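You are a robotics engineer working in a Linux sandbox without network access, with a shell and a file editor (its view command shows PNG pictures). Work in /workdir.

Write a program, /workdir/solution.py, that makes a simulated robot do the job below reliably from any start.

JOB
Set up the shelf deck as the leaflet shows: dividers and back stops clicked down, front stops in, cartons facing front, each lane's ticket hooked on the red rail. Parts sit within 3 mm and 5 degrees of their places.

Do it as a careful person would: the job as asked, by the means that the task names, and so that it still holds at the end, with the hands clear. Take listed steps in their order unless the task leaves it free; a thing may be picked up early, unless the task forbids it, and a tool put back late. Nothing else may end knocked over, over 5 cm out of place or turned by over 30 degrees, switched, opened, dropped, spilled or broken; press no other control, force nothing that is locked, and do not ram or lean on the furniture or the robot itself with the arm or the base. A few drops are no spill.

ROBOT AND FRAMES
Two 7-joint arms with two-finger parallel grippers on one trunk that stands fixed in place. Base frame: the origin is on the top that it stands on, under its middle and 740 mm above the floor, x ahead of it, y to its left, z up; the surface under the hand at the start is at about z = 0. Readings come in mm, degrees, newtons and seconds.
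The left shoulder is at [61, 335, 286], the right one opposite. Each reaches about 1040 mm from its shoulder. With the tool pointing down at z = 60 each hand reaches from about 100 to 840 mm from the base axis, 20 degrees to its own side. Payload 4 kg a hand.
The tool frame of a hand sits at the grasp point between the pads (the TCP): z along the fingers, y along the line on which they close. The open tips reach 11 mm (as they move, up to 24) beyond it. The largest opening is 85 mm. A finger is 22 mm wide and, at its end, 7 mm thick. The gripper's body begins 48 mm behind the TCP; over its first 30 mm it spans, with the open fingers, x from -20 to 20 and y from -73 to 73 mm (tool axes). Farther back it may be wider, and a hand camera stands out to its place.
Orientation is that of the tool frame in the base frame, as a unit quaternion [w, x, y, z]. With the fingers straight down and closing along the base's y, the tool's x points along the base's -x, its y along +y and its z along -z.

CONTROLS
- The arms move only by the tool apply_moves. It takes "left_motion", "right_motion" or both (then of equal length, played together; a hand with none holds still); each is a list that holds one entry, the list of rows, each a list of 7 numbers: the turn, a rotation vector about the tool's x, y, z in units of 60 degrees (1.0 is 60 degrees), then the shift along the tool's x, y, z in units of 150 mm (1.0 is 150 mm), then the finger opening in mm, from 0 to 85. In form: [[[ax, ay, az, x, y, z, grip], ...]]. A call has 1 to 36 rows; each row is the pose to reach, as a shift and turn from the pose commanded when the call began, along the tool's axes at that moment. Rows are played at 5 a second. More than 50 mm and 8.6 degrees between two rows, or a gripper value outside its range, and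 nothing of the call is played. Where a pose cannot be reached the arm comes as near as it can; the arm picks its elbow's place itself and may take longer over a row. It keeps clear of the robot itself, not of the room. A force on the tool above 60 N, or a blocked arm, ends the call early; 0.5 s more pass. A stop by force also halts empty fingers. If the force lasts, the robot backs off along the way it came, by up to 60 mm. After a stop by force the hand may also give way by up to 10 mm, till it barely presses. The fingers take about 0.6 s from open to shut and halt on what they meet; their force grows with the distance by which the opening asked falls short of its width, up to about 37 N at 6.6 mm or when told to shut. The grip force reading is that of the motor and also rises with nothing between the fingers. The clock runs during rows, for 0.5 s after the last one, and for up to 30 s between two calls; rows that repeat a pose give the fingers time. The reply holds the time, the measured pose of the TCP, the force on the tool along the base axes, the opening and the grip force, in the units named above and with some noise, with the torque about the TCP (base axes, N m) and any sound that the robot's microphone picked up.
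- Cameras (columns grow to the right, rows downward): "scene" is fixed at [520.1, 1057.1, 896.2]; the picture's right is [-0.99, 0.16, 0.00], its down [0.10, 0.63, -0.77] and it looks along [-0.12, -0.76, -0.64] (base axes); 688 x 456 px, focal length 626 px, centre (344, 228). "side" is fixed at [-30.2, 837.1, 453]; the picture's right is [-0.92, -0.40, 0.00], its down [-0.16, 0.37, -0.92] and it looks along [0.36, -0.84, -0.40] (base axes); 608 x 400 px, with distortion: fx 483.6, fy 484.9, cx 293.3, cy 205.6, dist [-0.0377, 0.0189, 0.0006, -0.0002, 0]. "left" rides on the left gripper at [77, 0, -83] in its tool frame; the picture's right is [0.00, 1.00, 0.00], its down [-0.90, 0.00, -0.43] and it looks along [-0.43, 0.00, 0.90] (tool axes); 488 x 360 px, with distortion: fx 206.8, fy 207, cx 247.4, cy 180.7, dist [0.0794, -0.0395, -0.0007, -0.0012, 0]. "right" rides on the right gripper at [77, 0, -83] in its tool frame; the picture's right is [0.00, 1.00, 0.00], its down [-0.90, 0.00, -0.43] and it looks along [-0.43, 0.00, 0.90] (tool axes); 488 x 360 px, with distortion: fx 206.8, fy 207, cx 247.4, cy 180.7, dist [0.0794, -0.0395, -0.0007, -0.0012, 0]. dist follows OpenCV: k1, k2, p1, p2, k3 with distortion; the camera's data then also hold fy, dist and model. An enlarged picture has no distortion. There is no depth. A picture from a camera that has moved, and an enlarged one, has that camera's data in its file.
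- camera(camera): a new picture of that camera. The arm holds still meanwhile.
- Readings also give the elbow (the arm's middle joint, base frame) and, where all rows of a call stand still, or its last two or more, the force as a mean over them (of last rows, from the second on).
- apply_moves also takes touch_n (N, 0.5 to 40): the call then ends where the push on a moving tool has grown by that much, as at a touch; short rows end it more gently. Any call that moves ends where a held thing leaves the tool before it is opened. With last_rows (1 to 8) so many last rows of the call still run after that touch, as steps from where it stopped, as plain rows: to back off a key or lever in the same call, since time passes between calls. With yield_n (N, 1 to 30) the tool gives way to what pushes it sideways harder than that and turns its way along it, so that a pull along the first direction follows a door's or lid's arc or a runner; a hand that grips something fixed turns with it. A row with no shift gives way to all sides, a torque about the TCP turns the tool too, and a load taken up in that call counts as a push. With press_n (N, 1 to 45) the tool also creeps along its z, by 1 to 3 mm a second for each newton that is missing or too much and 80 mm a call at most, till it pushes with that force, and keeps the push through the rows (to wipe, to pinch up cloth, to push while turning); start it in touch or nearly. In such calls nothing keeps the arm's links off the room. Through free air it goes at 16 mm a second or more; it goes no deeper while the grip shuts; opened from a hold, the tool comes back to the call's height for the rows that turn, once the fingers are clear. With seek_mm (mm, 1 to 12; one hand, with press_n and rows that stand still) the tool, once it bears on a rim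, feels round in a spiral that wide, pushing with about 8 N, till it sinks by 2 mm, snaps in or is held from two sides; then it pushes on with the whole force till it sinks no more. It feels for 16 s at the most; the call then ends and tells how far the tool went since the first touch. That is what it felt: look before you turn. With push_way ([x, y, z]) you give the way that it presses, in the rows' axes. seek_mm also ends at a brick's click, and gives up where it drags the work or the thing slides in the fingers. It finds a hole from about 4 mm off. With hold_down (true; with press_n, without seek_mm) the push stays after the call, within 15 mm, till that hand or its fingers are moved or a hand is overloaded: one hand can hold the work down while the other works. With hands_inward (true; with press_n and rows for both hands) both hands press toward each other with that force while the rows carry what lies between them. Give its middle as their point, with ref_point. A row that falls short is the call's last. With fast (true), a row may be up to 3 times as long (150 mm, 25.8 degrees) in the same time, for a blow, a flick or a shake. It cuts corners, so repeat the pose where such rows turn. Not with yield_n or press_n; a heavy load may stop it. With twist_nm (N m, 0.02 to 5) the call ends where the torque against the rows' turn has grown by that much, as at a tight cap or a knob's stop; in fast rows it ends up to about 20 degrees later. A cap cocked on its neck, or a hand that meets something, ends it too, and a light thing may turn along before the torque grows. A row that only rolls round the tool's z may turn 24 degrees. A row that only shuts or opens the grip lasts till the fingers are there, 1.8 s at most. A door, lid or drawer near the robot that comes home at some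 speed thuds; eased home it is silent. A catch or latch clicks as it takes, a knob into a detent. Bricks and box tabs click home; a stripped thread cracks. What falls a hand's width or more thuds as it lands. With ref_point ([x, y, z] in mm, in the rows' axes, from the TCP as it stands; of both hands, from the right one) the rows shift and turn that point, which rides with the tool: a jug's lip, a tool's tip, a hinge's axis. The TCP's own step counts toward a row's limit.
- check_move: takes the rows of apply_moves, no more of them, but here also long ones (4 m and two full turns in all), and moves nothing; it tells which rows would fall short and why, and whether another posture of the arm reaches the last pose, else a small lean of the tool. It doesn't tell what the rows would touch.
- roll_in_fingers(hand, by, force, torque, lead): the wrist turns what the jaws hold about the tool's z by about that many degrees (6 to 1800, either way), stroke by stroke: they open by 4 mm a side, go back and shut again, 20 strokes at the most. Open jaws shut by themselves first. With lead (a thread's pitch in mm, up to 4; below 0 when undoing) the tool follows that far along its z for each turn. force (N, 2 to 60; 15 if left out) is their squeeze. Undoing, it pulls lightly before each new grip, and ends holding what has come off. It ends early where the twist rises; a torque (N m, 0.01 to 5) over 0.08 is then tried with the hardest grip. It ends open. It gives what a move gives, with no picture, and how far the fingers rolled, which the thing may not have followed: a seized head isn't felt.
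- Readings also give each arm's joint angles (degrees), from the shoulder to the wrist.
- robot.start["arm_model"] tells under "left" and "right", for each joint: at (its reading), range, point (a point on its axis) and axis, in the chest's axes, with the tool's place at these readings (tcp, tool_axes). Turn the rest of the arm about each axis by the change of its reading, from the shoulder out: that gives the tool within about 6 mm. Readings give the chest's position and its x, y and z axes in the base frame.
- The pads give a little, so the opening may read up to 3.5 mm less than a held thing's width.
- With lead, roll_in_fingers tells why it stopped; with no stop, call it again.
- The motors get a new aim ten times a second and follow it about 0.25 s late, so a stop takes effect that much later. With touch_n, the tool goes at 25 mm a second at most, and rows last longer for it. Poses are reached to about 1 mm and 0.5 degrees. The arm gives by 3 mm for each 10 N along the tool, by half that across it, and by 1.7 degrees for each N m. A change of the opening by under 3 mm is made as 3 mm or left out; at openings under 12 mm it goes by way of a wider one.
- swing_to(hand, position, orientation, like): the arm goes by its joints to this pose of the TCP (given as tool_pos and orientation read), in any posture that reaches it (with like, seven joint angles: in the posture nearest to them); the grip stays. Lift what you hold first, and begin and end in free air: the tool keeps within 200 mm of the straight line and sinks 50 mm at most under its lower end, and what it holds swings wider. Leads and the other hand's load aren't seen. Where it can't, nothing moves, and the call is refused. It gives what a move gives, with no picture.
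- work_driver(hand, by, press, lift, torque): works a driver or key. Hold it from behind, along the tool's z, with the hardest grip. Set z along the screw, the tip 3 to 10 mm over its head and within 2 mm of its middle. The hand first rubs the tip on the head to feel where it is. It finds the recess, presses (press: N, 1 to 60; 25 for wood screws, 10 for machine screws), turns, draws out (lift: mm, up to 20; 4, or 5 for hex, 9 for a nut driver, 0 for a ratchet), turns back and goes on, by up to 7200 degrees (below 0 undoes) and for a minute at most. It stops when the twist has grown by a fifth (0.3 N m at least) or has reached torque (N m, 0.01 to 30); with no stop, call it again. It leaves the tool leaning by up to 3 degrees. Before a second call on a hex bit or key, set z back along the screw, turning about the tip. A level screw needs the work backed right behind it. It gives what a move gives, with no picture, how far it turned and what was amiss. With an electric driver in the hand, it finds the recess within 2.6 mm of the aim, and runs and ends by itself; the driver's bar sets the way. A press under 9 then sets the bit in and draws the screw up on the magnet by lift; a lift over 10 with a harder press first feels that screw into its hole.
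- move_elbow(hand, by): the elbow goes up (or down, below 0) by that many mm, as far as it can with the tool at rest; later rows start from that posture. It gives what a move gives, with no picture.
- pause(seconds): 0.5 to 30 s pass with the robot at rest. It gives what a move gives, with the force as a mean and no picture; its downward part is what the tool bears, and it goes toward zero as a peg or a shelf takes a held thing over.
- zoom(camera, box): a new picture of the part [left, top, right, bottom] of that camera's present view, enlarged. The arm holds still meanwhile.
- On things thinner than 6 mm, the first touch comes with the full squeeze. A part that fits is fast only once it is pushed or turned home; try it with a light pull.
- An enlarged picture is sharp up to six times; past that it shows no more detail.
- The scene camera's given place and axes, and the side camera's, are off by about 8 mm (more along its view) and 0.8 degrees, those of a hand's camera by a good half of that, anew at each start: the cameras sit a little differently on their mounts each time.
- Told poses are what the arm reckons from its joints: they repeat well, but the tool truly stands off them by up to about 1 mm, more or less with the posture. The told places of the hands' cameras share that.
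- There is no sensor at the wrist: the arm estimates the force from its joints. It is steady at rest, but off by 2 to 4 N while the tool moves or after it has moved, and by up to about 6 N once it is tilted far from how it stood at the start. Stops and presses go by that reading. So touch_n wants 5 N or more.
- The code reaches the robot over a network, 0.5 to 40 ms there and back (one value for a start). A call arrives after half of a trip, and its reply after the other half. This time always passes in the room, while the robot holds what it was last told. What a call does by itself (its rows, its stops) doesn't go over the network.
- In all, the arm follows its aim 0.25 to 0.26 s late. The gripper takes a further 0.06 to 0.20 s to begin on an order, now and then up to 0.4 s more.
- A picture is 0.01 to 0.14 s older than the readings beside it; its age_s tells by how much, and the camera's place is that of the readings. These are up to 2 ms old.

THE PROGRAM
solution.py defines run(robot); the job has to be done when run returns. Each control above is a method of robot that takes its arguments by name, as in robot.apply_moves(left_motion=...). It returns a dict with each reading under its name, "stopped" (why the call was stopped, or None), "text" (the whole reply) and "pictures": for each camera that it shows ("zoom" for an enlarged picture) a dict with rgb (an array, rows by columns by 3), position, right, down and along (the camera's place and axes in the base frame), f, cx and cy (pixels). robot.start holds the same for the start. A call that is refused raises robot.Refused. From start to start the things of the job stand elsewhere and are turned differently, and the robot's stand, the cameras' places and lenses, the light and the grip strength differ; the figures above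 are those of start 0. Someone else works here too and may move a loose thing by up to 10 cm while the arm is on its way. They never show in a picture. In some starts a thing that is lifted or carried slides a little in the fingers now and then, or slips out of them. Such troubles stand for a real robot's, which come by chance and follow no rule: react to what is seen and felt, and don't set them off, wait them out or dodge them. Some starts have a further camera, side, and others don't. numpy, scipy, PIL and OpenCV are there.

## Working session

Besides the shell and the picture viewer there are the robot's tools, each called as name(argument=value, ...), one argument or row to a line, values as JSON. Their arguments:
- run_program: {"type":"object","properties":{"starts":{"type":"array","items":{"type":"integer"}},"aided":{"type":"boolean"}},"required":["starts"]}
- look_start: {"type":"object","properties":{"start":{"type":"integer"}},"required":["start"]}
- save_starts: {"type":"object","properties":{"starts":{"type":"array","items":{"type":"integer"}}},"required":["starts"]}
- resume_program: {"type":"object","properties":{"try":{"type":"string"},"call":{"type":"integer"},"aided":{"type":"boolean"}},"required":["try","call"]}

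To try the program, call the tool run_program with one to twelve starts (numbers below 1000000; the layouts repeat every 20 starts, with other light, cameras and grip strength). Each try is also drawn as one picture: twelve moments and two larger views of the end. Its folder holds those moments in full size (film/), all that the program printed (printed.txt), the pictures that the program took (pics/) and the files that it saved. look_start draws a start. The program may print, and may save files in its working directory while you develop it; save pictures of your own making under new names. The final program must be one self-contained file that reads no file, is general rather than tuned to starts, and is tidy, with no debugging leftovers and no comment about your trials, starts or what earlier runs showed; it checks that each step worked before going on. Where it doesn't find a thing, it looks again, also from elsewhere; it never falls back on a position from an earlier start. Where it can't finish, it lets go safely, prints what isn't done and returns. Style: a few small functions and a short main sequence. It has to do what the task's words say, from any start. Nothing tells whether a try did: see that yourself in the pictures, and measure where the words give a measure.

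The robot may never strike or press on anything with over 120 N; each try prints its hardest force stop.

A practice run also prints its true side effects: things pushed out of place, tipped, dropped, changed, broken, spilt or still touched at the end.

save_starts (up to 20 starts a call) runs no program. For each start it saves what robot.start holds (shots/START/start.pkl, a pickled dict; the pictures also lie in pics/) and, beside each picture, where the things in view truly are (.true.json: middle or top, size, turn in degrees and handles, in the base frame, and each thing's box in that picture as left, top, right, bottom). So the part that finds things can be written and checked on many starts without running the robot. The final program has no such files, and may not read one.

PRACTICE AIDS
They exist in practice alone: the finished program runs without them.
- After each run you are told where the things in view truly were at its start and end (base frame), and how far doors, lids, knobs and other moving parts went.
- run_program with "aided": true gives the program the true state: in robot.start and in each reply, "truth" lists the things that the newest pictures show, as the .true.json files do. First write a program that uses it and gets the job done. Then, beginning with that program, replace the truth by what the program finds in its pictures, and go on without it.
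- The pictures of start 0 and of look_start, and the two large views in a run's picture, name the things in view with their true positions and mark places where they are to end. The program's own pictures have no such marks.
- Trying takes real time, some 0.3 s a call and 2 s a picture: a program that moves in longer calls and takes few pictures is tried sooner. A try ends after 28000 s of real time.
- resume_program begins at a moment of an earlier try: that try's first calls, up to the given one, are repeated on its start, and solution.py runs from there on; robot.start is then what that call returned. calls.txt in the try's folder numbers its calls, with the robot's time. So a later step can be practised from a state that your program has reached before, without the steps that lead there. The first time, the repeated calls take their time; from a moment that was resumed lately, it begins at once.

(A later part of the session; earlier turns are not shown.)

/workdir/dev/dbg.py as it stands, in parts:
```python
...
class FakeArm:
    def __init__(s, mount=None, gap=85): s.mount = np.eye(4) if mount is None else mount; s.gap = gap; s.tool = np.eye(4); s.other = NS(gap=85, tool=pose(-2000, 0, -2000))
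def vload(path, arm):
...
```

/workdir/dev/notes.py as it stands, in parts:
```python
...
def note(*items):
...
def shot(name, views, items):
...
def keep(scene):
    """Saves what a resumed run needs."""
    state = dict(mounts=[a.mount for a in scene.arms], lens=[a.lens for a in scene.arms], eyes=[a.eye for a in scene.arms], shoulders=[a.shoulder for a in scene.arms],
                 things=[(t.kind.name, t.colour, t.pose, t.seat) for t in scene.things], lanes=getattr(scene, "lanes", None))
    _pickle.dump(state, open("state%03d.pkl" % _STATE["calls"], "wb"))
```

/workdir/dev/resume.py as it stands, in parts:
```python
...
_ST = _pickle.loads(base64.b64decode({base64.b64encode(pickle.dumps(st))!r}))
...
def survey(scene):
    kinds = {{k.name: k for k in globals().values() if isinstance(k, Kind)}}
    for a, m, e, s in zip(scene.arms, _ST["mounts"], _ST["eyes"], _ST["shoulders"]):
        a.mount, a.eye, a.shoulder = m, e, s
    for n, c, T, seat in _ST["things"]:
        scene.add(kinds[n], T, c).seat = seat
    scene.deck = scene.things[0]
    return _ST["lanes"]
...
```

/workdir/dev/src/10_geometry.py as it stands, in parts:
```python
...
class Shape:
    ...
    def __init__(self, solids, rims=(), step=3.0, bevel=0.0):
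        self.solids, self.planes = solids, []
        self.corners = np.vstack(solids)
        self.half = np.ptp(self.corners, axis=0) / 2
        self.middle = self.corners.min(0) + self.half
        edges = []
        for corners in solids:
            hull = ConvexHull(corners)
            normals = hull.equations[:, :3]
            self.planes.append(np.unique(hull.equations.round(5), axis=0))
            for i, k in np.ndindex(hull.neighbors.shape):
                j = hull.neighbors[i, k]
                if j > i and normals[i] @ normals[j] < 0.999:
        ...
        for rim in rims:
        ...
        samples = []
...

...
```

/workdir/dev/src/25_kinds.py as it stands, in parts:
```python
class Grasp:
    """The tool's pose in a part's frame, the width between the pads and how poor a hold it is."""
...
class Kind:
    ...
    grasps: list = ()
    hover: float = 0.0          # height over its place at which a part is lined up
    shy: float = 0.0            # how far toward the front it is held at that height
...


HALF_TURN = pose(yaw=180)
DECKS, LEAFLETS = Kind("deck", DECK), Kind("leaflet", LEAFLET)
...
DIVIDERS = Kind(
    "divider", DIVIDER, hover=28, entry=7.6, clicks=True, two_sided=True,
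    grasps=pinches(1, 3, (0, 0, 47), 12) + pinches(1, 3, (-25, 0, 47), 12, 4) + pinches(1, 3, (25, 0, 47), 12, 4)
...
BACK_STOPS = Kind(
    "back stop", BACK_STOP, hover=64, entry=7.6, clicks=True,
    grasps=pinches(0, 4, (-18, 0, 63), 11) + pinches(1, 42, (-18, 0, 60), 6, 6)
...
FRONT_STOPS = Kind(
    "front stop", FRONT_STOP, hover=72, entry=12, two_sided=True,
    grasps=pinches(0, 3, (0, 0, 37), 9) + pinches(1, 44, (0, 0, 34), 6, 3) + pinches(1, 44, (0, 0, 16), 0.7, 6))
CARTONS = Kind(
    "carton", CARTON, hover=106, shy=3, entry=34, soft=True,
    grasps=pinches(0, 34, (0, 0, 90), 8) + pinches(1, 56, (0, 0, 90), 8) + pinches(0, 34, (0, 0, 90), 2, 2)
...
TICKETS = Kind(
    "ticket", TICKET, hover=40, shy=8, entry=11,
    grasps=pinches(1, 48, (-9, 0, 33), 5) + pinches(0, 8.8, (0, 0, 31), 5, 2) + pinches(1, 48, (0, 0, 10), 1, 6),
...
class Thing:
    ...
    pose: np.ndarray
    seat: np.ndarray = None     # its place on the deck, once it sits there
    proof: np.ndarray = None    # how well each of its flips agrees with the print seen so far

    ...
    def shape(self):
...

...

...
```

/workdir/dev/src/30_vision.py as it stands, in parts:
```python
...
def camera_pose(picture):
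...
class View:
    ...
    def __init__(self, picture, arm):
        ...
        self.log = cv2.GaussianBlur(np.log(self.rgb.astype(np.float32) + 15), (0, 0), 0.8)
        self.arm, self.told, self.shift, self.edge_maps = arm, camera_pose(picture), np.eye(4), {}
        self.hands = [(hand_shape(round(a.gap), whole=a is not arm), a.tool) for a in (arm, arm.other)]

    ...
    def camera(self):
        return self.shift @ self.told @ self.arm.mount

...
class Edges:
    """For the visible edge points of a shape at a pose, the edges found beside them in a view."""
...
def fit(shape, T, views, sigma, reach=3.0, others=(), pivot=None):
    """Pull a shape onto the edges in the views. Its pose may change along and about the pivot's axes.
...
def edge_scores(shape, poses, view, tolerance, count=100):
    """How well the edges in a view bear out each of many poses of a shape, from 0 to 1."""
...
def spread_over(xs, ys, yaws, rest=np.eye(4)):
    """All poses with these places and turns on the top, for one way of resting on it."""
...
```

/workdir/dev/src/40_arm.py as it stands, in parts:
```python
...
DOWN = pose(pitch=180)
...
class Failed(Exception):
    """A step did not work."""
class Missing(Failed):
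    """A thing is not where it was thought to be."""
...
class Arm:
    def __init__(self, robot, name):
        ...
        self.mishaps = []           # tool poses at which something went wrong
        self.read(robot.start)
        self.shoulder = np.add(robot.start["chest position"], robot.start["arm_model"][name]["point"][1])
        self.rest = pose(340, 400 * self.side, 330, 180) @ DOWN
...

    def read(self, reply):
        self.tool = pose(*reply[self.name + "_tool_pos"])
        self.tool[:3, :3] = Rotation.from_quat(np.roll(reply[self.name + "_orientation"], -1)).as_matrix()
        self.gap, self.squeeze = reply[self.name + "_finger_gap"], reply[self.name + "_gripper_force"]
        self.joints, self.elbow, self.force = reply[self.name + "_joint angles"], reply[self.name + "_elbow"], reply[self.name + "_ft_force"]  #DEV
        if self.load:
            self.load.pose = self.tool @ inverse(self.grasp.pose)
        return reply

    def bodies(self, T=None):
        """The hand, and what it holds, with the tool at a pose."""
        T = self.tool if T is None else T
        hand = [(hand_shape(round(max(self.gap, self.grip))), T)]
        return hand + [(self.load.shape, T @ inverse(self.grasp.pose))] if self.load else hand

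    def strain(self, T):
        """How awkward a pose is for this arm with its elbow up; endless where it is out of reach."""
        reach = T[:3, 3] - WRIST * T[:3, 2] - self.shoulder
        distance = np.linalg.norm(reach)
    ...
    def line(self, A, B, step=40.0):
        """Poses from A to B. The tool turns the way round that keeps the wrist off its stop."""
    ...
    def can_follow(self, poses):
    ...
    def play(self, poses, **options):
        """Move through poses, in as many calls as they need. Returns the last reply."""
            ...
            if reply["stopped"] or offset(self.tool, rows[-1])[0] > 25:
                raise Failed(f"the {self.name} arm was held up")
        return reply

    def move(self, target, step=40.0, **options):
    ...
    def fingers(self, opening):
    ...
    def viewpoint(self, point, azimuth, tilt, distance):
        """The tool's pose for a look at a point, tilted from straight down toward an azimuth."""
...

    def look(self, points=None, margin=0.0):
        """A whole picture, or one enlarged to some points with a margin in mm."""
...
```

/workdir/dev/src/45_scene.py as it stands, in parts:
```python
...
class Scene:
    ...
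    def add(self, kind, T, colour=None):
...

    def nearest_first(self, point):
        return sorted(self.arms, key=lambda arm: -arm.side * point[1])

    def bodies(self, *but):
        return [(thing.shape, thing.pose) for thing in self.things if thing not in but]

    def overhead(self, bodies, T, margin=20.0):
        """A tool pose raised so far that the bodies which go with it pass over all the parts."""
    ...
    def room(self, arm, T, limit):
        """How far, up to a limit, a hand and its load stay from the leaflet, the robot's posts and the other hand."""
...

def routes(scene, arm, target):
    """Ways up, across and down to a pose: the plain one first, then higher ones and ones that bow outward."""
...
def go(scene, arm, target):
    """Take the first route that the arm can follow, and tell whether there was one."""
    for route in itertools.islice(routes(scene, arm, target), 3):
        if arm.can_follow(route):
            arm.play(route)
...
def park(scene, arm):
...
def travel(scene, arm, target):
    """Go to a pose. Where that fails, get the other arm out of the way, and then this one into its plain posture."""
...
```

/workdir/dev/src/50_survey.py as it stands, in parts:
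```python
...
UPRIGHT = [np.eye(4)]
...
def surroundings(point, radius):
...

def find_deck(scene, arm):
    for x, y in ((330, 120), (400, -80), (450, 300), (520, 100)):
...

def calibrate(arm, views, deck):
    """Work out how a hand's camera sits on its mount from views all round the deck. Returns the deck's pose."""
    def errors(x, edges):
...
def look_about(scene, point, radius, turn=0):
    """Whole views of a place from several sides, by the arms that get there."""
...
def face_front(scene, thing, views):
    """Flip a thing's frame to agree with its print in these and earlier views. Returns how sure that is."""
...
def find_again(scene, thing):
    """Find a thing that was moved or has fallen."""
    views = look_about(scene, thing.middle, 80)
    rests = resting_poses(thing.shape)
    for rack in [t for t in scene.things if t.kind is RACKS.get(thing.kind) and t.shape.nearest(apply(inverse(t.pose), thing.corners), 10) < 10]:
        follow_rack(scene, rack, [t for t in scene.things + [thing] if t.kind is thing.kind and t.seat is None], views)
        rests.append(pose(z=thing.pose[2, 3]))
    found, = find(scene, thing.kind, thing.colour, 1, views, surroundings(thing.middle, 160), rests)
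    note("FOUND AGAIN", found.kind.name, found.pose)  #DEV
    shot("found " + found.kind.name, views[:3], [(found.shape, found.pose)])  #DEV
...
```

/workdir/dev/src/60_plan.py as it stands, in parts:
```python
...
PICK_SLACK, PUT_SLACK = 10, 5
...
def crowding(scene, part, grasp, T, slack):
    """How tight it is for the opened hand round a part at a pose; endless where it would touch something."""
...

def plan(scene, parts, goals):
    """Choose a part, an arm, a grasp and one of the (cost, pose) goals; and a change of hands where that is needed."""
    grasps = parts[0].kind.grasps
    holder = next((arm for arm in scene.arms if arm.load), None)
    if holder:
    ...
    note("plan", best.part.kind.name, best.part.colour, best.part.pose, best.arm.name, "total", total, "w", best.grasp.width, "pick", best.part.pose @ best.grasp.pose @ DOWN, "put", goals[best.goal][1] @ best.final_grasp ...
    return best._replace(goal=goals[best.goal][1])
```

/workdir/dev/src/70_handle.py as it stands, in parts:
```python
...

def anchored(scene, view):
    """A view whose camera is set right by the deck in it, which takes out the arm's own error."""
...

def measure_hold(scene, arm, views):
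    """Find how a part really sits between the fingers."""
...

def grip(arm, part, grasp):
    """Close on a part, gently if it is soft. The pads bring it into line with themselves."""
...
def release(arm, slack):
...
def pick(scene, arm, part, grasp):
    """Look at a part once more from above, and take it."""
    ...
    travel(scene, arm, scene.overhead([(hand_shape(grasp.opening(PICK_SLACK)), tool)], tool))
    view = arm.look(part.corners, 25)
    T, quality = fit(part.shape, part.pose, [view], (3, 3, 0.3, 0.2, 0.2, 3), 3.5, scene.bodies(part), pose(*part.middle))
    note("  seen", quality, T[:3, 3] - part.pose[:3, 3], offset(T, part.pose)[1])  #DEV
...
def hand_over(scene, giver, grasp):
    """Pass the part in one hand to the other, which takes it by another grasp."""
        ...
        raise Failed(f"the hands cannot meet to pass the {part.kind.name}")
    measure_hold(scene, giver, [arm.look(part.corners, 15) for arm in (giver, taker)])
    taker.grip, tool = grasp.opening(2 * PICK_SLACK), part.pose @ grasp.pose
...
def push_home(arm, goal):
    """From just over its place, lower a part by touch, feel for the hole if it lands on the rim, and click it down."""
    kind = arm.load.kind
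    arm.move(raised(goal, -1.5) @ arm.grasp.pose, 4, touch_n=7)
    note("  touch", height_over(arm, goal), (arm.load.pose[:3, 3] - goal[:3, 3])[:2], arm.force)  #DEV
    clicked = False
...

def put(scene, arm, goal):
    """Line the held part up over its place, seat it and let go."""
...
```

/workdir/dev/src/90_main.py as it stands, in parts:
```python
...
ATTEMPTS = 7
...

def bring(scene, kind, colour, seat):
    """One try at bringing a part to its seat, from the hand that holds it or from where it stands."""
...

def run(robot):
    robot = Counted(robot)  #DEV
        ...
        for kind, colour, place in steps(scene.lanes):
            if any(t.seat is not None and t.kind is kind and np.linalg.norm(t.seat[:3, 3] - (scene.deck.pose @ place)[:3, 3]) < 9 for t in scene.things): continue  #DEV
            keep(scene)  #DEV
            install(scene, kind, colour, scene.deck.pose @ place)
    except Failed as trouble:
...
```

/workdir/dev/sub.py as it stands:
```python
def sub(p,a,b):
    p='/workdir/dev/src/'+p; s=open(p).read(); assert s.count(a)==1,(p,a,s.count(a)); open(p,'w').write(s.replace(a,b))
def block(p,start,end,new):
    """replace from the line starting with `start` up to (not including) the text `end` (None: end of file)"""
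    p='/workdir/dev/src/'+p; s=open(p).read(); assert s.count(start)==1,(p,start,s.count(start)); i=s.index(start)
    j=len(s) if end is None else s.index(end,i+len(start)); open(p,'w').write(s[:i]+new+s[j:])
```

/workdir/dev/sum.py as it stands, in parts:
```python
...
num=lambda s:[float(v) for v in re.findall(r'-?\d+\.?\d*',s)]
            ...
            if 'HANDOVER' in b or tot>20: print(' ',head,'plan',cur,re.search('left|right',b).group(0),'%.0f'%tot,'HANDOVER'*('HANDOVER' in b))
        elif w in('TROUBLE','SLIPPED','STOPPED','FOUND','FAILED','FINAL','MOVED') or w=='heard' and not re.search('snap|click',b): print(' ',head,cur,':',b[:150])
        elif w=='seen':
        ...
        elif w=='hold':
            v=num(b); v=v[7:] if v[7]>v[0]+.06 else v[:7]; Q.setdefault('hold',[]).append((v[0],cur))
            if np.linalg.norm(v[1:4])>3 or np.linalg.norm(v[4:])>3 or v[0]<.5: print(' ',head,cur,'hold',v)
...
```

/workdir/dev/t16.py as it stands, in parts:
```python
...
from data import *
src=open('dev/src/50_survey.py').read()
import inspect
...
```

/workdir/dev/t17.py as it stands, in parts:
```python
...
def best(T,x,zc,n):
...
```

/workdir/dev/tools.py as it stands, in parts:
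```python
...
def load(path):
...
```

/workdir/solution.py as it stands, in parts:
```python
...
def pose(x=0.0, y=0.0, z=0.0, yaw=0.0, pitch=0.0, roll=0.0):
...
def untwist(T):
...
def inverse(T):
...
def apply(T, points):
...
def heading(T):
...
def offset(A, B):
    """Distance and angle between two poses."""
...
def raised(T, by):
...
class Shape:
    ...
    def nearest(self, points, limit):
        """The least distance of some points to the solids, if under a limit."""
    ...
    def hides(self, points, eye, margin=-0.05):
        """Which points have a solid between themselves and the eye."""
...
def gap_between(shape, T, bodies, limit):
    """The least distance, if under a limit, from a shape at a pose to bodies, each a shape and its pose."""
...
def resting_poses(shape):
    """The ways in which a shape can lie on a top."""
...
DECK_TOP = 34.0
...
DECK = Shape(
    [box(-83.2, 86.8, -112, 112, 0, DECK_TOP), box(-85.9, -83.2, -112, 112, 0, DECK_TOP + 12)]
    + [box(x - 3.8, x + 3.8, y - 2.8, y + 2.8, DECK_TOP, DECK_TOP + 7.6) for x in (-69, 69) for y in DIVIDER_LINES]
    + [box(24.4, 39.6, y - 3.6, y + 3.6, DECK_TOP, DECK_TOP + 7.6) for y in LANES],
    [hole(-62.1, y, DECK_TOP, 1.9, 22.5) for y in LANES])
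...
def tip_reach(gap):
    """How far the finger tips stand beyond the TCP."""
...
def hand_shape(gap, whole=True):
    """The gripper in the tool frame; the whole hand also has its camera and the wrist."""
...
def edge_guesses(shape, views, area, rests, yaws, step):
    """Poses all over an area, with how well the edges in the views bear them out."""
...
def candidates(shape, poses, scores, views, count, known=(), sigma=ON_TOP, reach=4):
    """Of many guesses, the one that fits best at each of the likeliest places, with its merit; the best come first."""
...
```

```bash
cd /workdir
python3 - <<'E'
import sys; sys.path.insert(0,'/workdir/dev')
from sub import *
# ---- views and arms carry a persistent correction
sub('30_vision.py','self.arm, self.told, self.shift, self.edge_maps = arm, camera_pose(picture), np.eye(4), {}','self.arm, self.told, self.edge_maps = arm, arm.shift @ camera_pose(picture), {}')
sub('30_vision.py','return self.shift @ self.told @ self.arm.mount','return self.told @ self.arm.mount')
sub('40_arm.py','''        self.read(robot.start)
''','''        self.shift = np.eye(4)      # from the pose that the arm tells to the one that it has
        self.read(robot.start)
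''')
block('40_arm.py','    def read(','    def bodies(','''    def read(self, reply):
        told = pose(*reply[self.name + "_tool_pos"])
        told[:3, :3] = Rotation.from_quat(np.roll(reply[self.name + "_orientation"], -1)).as_matrix()
        self.gap, self.squeeze = reply[self.name + "_finger_gap"], reply[self.name + "_gripper_force"]
        self.joints, self.elbow, self.force = reply[self.name + "_joint angles"], reply[self.name + "_elbow"], reply[self.name + "_ft_force"]  #DEV
        self.locate(self.shift @ told)
        return reply

    def locate(self, tool):
        self.tool = tool
        if self.load:
            self.load.pose = tool @ inverse(self.grasp.pose)

    def correct(self, error):
        self.shift = error @ self.shift
        self.locate(error @ self.tool)

''')
sub('40_arm.py','''                raise Failed(f"the {self.name} arm was held up")''','''                note("  HELD", reply["text"][:400])  #DEV
                raise Failed(f"the {self.name} arm was held up")''')
sub('40_arm.py','''    def look(self, points=None''','''    def faces(self, point):
        x, y, z = apply(inverse(self.tool @ self.eye), point)
        return np.hypot(x, y) < 1.2 * z

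    def look(self, points=None''')
# ---- clearance
sub('45_scene.py','''    def bodies(self, *but):''','''    def move_deck(self, T):
        shift = T @ inverse(self.deck.pose)
        for thing in self.things:
            if thing is self.deck or thing.seat is not None:
                thing.pose = shift @ thing.pose

    def bodies(self, *but):''')
block('45_scene.py','def routes(','def go(','''def hands_clear(poses, other_tool, margin):
    """Whether an open hand that goes through some poses keeps its distance from the other hand."""
    return all(gap_between(hand_shape(85), T, [(hand_shape(85), other_tool)], margin) >= margin for T in poses)


def routes(scene, arm, target):
    """Ways up, across and down to a pose: the plain one first, then higher ones and ones that bow outward."""
    level = max(scene.overhead(arm.bodies(pose(z=-T[2, 3]) @ T), np.eye(4))[2, 3]
                for T in [arm.tool] + arm.line(arm.tool, target, 100))
    limit = min(scene.room(arm, arm.tool, 30), scene.room(arm, target, 30)) - 5
    for extra, bow in ((0, 0), (60, 0), (30, 100), (130, 0), (30, -100)):
        A, B = (raised(T, max(0, level + extra - T[2, 3])) for T in (arm.tool, target))
        across = arm.line(A, B)
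        if bow:
            via = pose(x=bow) @ across[len(across) // 2]
            across = arm.line(A, via) + arm.line(via, B)
        up = arm.line(arm.tool, A, 30) + [A] if A[2, 3] > arm.tool[2, 3] + 1 else []
        down = [B] + arm.line(B, target, 30) if B[2, 3] > target[2, 3] + 1 else []
        if limit > 0 and all(scene.room(arm, T, limit) >= limit for T in up + across + down):
            yield up + across + down


''')
sub('45_scene.py','''    for route in itertools.islice(routes(scene, arm, target), 3):
''','''    if not hands_clear([target], arm.other.tool, 30):
        return False
    for route in itertools.islice(routes(scene, arm, target), 3):
''')
open('/workdir/dev/src/45_scene.py','a').write('''

def make_room(scene, arm, poses):
    """See to it that an arm can go through some poses, and park the other if that is in the way."""
    if not (hands_clear(poses, arm.other.tool, 30) and arm.can_follow(poses)):
        park(scene, arm.other)
        if not arm.can_follow(poses):
            arm.mishaps.append(poses[-1])
            raise Failed(f"the {arm.name} arm does not get there")
''')
# ---- plan with places in the deck's frame
sub('60_plan.py','''def plan(scene, parts, goals):
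    """Choose a part, an arm, a grasp and one of the (cost, pose) goals; and a change of hands where that is needed."""
    grasps = parts[0].kind.grasps
''','''def plan(scene, parts, places):
    """Choose a part, an arm, a grasp and one of the (cost, pose) places on the deck; and a change of hands if needed."""
    grasps, goals = parts[0].kind.grasps, [(cost, scene.deck.pose @ place) for cost, place in places]
''')
sub('60_plan.py','return best._replace(goal=goals[best.goal][1])','return best._replace(goal=places[best.goal][1])')
# ---- handling
block('70_handle.py','def anchored(','def measure_hold(','''def refit(shape, T, guesses, views, *arguments):
    """Fit a shape from where it was, and from the likeliest of the poses to which it may have slid."""
    likeliest = guesses[sum(edge_scores(shape, guesses, view, 2) for view in views).argmax()]
    stayed, slid = (fit(shape, U, views, *arguments) for U in (T, likeliest))
    return slid if slid[1] > stayed[1] + 0.06 else stayed


def take_bearings(scene):
    """Look at the deck, to follow it where it has slid and to take out the arms' own small errors."""
    deck, others = scene.deck, scene.bodies(scene.deck)
    views = [arm.look(deck.corners, 25) for arm in scene.arms if arm.faces(deck.middle)]
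    if not views:
        return
    slides = deck.pose @ spread_over(np.arange(-16, 17, 2), np.arange(-16, 17, 2), range(-5, 6))
    T, quality = refit(DECK, deck.pose, slides, views, (3, 3, 0, 0, 0, 1), 3, others)
    distance, angle = offset(T, deck.pose)
    note("   bearings", len(views), quality, untwist(inverse(deck.pose) @ T)[[0, 1, 5]])  #DEV
    shot("deck", views, [(DECK, T)]) if quality < 0.6 or distance > 1 else None  #DEV
    if quality < 0.35:
        raise Missing(deck)
    if distance > 0.9 or angle > 0.25:
        note("MOVED deck", quality, untwist(inverse(deck.pose) @ T)[[0, 1, 5]])  #DEV
        scene.move_deck(T)
    for view in views:
        T, quality = fit(DECK, deck.pose, [view], (0.5, 0.5, 0.3, 0, 0, 0), 1.5, scene.bodies(deck))
        if quality > 0.6:
            view.arm.correct(deck.pose @ inverse(T))
        note("   anchor", view.arm.name, quality, Edges(DECK, T, view, 1, others).count, T[:3, 3] - deck.pose[:3, 3], view.arm.shift[:3, 3])  #DEV


def watch(scene, arm, part, keep_clear):
    """Bring a free hand's camera to where it sees much of a part, clear of the poses that the other hand will take."""
    points, hindrances = apply(part.pose, part.shape.points), scene.bodies(part) + arm.other.bodies()

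    def sight(T):
        camera = T @ arm.eye
        seen = ~np.any([s.hides(apply(inverse(U), points), apply(inverse(U), camera[:3, 3])) for s, U in hindrances], axis=0)
        q = apply(inverse(camera), points[seen])
        uv = q[:, :2] / np.maximum(q[:, 2:], 1)
        uv = uv[(np.abs(uv) < 0.5).all(1)]
        if len(uv) < 3 or not hands_clear(keep_clear, T, 40):
            return 0
        return cv2.contourArea(cv2.convexHull(uv.astype(np.float32))) * len(uv) / len(points)

    spots = [arm.viewpoint(part.middle, -arm.side * azimuth, 62, distance)
             for azimuth in (80, 100, 120, 140) for distance in (340, 390)]
    options = [(sight(T) / (1 + 0.2 * arm.strain(T)), T) for T in spots if arm.strain(T) < 4]
    present = sight(arm.tool)
    for merit, T in sorted(options, key=lambda option: -option[0])[:4]:
        if present >= 0.55 * merit or gap_between(hand_shape(85), T, scene.bodies(), 25) >= 25 and go(scene, arm, T):
            break


def close_views(scene, part):
    return [arm.look(part.corners, 20) for arm in scene.arms if arm.faces(part.middle)]


''')
block('70_handle.py','def measure_hold(','def grip(','''def measure_hold(scene, arm):
    """Find how a part really sits between the fingers."""
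    part, views = arm.load, close_views(scene, arm.load)
    pivot = arm.tool @ pose(z=tip_reach(arm.grasp.width) - 10)
    slides = np.array([pivot @ pose(x, 0, z, pitch=turn) for x in range(-12, 13, 2) for z in range(-6, 19, 2)
                       for turn in range(-30, 31, 3)]) @ inverse(pivot) @ part.pose
    T, quality = refit(part.shape, part.pose, slides, views, (3, 0.5, 3, 0.4, 5, 0.3), 2.5, scene.bodies(part), pivot)
    note("  hold", len(views), quality, untwist(inverse(pivot) @ T @ inverse(part.pose) @ pivot))  #DEV
    shot("hold " + part.kind.name, views, [(part.shape, T)])  #DEV
    if quality > 0.3:
        part.pose = T
    if part.kind.prints:
        face_front(scene, part, views)
    arm.grasp = Grasp(inverse(part.pose) @ arm.tool, arm.grasp.width)


''')
sub('70_handle.py','measure_hold(scene, giver, [arm.look(part.corners, 15) for arm in (giver, taker)])','measure_hold(scene, giver)')
sub('70_handle.py','''    view = arm.look(part.corners, 25)
''','''    make_room(scene, arm, arm.line(arm.tool, tool))
    view = arm.look(part.corners, 25)
''')
block('70_handle.py','def put(',None,'''def put(scene, arm, place):
    """Line the held part up over its place on the deck, seat it and let go."""
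    part, kind = arm.load, arm.load.kind

    def way():
        heights = pose(-kind.shy, 0, kind.hover), pose(z=kind.entry + 5), pose()
        return [scene.deck.pose @ place @ height @ arm.grasp.pose for height in heights]

    travel(scene, arm, way()[0])
    watch(scene, arm.other, part, way() + [raised(arm.tool, 80)])
    take_bearings(scene)
    measure_hold(scene, arm)
    hover, gate, home = way()
    if offset(arm.tool, hover)[1] > 40 or crowding(scene, part, arm.grasp, scene.deck.pose @ place, PUT_SLACK) == np.inf:
        raise Failed(f"the {kind.name} sits awkwardly in the hand")
    make_room(scene, arm, [raised(hover, 80), hover, gate, home])
    arm.play(arm.line(arm.tool, hover) + arm.line(hover, gate, 12), **({"touch_n": 7} if kind.soft else {}))
    note("  gate", untwist(inverse(gate) @ arm.tool))  #DEV
    push_home(arm, scene.deck.pose @ place)
    release(arm, PUT_SLACK)


def sits(scene, part):
    """Look whether a part sits where it should on the deck."""
    take_bearings(scene)
    seat, middle = scene.deck.pose @ part.seat, pose(*part.shape.middle)
    part.pose = seat
    views = close_views(scene, part)
    part.pose, quality = fit(part.shape, seat, views, (2, 2, 2, 2, 2, 2), 3, scene.bodies(part), seat @ middle)
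    distance, angle = offset(seat @ middle, part.pose @ middle)
    note("  sits", quality, untwist(inverse(seat) @ part.pose), distance, angle)  #DEV
    shot("sits " + part.kind.name, views, [(part.shape, part.pose)])  #DEV
    if quality < 0.3:
        raise Missing(part)
    return distance < 2.5 and angle < 4.2
''')
block('90_main.py','def bring(','def run(','''def bring(scene, kind, colour, place):
    """One try at bringing a part to its place, from the hand that holds it or from where it stands."""
    parts = [t for t in scene.things if t.kind is kind and t.seat is None and colour in (None, t.colour)]
    places = [(0, place)] + kind.two_sided * [(0, place @ HALF_TURN)] + kind.soft * [(6, raised(place, 14))]
    part, arm, grasp, final_grasp, goal = plan(scene, parts, places)
    if not arm.load:
        pick(scene, arm, part, grasp)
    if final_grasp is not grasp:
        hand_over(scene, arm, final_grasp)
        arm = arm.other
    put(scene, arm, goal)
    part.seat = raised(goal, place[2, 3] - goal[2, 3])
    arm.move(scene.overhead(arm.bodies(), arm.tool), 25)
    arm.fingers(85)
    if not sits(scene, part):
        part.seat = None
        raise Failed(f"the {kind.name} does not sit right")


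def install(scene, kind, colour, place):
    """Bring a part to its place, starting over from wherever it is when something goes wrong."""
    for attempts_left in reversed(range(ATTEMPTS)):
        try:
            while scene.lost:
                find_again(scene, scene.lost[0])
                scene.lost.pop(0)
            if not scene.occupant(kind, place):
                bring(scene, kind, colour, place)
            return
        except Failed as trouble:
            note("TROUBLE", trouble)  #DEV
            if isinstance(trouble, Missing):
                scene.lose(trouble.thing)
            if not attempts_left:
                raise


''')
sub('90_main.py','''            if any(t.seat is not None and t.kind is kind and np.linalg.norm(t.seat[:3, 3] - (scene.deck.pose @ place)[:3, 3]) < 9 for t in scene.things): continue  #DEV
''','')
sub('90_main.py','install(scene, kind, colour, scene.deck.pose @ place)','install(scene, kind, colour, place)')
sub('45_scene.py','''    def nearest_first(''','''    def lose(self, thing):
        self.lost.append(thing)
        if thing is not self.deck:
            self.things.remove(thing)

    def occupant(self, kind, place):
        return next((t for t in self.things if t.kind is kind and t.seat is not None and offset(t.seat, place)[0] < 1), None)

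    def nearest_first(''')
sub('25_kinds.py','# its place on the deck, once it sits there',"# its place in the deck's frame, once it sits there")
sub('50_survey.py','''    views = look_about(scene, thing.middle, 80)
    rests = resting_poses(thing.shape)
''','''    views = look_about(scene, thing.middle, 80)
    if thing is scene.deck:
        return scene.move_deck(spot_deck(views, thing.middle, 130))
    rests = resting_poses(thing.shape)
    if DECK.nearest(apply(inverse(scene.deck.pose), thing.corners * [1, 1, 0]), 60) < 60:
        rests += [raised(rest, DECK_TOP) for rest in rests]
''')
block('50_survey.py','def find_deck(','def calibrate(','''def spot_deck(views, point, radius):
    guesses = edge_guesses(DECK, views[:3], surroundings(point, radius), UPRIGHT, range(-32, 33, 4), 8)
    for merit, T in candidates(DECK, *guesses, views, 2, sigma=(10, 10, 10, 1, 1, 5), reach=8):
        note("deck", merit, T)  #DEV
        if merit > 0.3:
            return pose(*T[:2, 3], yaw=heading(T))
    raise Failed("the deck is not in sight")


def find_deck(scene, arm):
    for x, y in ((330, 120), (400, -80), (450, 300), (520, 100)):
        with contextlib.suppress(Failed):
            travel(scene, arm, pose(x, y, 300) @ DOWN)
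            return scene.add(DECKS, spot_deck([arm.look()], (x, y), 180))
    raise Failed("the deck is not in sight")


''')
# dev helpers
import re
p='/workdir/dev/notes.py'; s=open(p).read()
s=s.replace('things=[(t.kind.name','shifts=[a.shift for a in scene.arms], things=[(t.kind.name'); open(p,'w').write(s)
p='/workdir/dev/resume.py'; s=open(p).read()
s=s.replace('''    for n, c, T, seat''','''    for a, s in zip(scene.arms, _ST["shifts"]):
        a.correct(s)
    for n, c, T, seat'''); open(p,'w').write(s)
p='/workdir/dev/dbg.py'; s=open(p).read()
s=s.replace('s.gap = gap;','s.gap = gap; s.shift = np.eye(4);'); open(p,'w').write(s)
p='/workdir/dev/sum.py'; s=open(p).read()
s=s.replace("v=num(b); v=v[7:] if v[7]>v[0]+.06 else v[:7]; Q","v=num(b)[1:]; Q").replace("'FINAL','MOVED')","'FINAL','MOVED','HELD')")
s=s.replace("elif w in('TROUBLE'","elif w=='STOPPED' and 'it sank' in b: pass\n        elif w=='bearings': Q.setdefault(w,[]).append((num(b)[1],cur))\n        elif w in('TROUBLE'")
open(p,'w').write(s)
E
sh dev/build.sh; python3 -m pyflakes solution.py 2>/dev/null | head; grep -E " c(46[6-9]|47[0-9]|48[0-3]) " runs/015_start1/log.txt | grep -v -E "check|  go" | cut -c1-170
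```

```text
1500 lines
 785 c466 576.0   at [-0.29 0.54 -0.19 0.13 -0.04 -0.09]
 787 c467 577.3   grip 33.6 9.5 [2.30 0.40 3.4]
 802 c473 587.9    anchor left 1.00 [0.26 0.05 -0.02]
 803 c474 587.9    anchor right 0.81 [-0.12 -0.00 0.10]
 803 c474 587.9   hold [[0.85 [-0.24 0.12 -0.81 0.10 0.41 0.06]] [0.86 [-0.28 0.12 -0.77 0.10 0.41 0.06]]]
 803 c474 587.9    print carton green [307.7 170.2 153.0 0.34 -0.23 0.28] 0 [0.88 -0.06 -0.72 -0.74]
 808 c475 592.1   gate [-0.02 -0.53 0.13 0.16 -0.12 0.30]
 812 c476 594.2   touch 19.5 [-0.69 0.20] [0.20 1.40 2.00]
 812 c476 594.2 TROUBLE the carton does not go in
 812 c476 594.2 plan carton green [309.9 170.1 67.5 -0.22 0.26 -0.04] right total 17.1 w 34 pick [310.3 170.1 178.0 -90.2 -0.49 -0.16] put [310.5 169.8 158.5 -89.9 -0.44 
 816 c481 597.3    anchor left 1.00 [0.08 0.02 -0.02]
 817 c482 597.3    anchor right 0.81 [-0.16 -0.00 0.16]
 817 c482 597.3   hold [[0.85 [-0.23 0.15 -0.03 0.27 0.19 0.02]] [0.85 [-0.23 0.15 -0.03 0.27 0.19 0.02]]]
 817 c482 597.3    print carton green [306.9 169.6 154.7 0.32 0.45 0.23] 0 [0.88 -0.06 -0.72 -0.74]
 822 c483 601.5   gate [0.40 0.38 0.30 -0.30 0.15 -0.24]
```

```bash
cd /workdir && python3 - <<'E'
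import sys; sys.path.insert(0,'/workdir/dev')
from sub import *
block('25_kinds.py','    hover: float','    clicks:','''    hover: tuple = ()           # how far behind and over its place it is lined up
    gate: tuple = ()            # the same for a point on its way down
''')
sub('25_kinds.py','hover=28, entry=7.6,','hover=(0, 28), gate=(0, 12),')
sub('25_kinds.py','hover=64, entry=7.6,','hover=(0, 64), gate=(0, 12),')
sub('25_kinds.py','hover=72, entry=12,','hover=(0, 72), gate=(0, 17),')
sub('25_kinds.py','hover=106, shy=3, entry=34,','hover=(-3, 106), gate=(1.4, 24),')
sub('25_kinds.py','hover=40, shy=8, entry=11,','hover=(-8, 40), gate=(0.4, 16),')
sub('70_handle.py','''        heights = pose(-kind.shy, 0, kind.hover), pose(z=kind.entry + 5), pose()
        return [scene.deck.pose @ place @ height @ arm.grasp.pose for height in heights]
''','''        return [scene.deck.pose @ pose(x, 0, z) @ place @ arm.grasp.pose for x, z in (kind.hover, kind.gate, (0, -1.5))]
''')
sub('70_handle.py','''    arm.play(arm.line(arm.tool, hover) + arm.line(hover, gate, 12), **({"touch_n": 7} if kind.soft else {}))
    note("  gate", untwist(inverse(gate) @ arm.tool))  #DEV
''','''    arm.play(arm.line(arm.tool, hover) + arm.line(hover, gate, 5) + arm.line(gate, home, 4), touch_n=7)
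''')
sub('70_handle.py','''    """From just over its place, lower a part by touch, feel for the hole if it lands on the rim, and click it down."""
    kind = arm.load.kind
    arm.move(raised(goal, -1.5) @ arm.grasp.pose, 4, touch_n=7)
''','''    """Feel for the hole if the held part has landed on its rim, and click the part down."""
    kind = arm.load.kind
''')
E
sh dev/build.sh; python3 -m pyflakes solution.py; python3 dev/t13.py 0 2>&1 | tail -3 | cut -c1-200
```

```text
1496 lines
there is no way to bring the ticket to its place 0.2s
there is no way to bring the ticket to its place 0.2s
there is no way to bring the ticket to its place 0.1s
python3.13: No module named pyflakes
```

```bash
cd /workdir && sed -i 's/goals = \[(0, seat)\].*/goals = [(0, place)] + kind.two_sided * [(0, place @ HALF_TURN)] + kind.soft * [(6, raised(place, 14))]/' dev/t13.py && cat > dev/lint.py <<'E'
"""undefined / unused global names and attributes in solution.py"""
import ast, builtins, symtable, re, collections
src=open('/workdir/solution.py').read(); top=symtable.symtable(src,'s','exec')
defined={s.get_name() for s in top.get_symbols() if s.is_assigned() or s.is_imported() or s.is_namespace()}
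used=set()
def walk(t):
    for s in t.get_symbols():
        if s.is_referenced() and (s.is_global() or t is top): used.add(s.get_name())
    for c in t.get_children(): walk(c)
walk(top)
print('undefined:',sorted(used-defined-set(dir(builtins))),'unused:',sorted(defined-used-{'run'}))
tree=ast.parse(src); attrs=collections.Counter(n.attr for n in ast.walk(tree) if isinstance(n,ast.Attribute) and isinstance(n.ctx,ast.Load))
print('unused members:',[f.name for c in tree.body if isinstance(c,ast.ClassDef) for f in c.body if isinstance(f,ast.FunctionDef) and not f.name.startswith('__') and not attrs[f.name]],
      sorted({n.attr for n in ast.walk(tree) if isinstance(n,ast.Attribute) and isinstance(n.ctx,ast.Store) and not attrs[n.attr]}))
print('long lines:',[i+1 for i,l in enumerate(src.splitlines()) if len(l)>135 and '#DEV' not in l][:20])
E
python3 dev/lint.py; python3 dev/t13.py 0 2>&1 | tail -3 | cut -c1-200
```

```text
undefined: [] unused: ['least_squares']
unused members: [] ['solids']
long lines: [510, 545, 945, 1059, 1453, 1494, 1495]
ticket pink [200 -210 20 -13 0.0 0.0] left total 5.9 w 48 pick [191 -208 69 167 0.0 0.0] put [260 134 73 180 -0.0 -0.0]  crowd 0.9 3.7 0.1s
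ticket blue [217 -134 20 -13 0.0 0.0] left total 4.8 w 48 pick [205 -132 69 167 10.0 0.0] put [257 5.7 73 180 10.0 -0.0]  crowd 0.9 3.2 0.1s
ticket green [182 -286 20 -13 0.0 0.0] left total 7.3 w 48 pick [173 -284 69 167 0.0 0.0] put [260 70 73 180 -0.0 -0.0]  crowd 0.9 3.7 0.1s
```

```bash
cd /workdir && sed -i '/from scipy.optimize import least_squares/d' dev/src/10_geometry.py && sed -i 's/self.solids, self.planes = solids, \[\]/self.planes = []/' dev/src/10_geometry.py && sh dev/build.sh
```

```text
1495 lines
```

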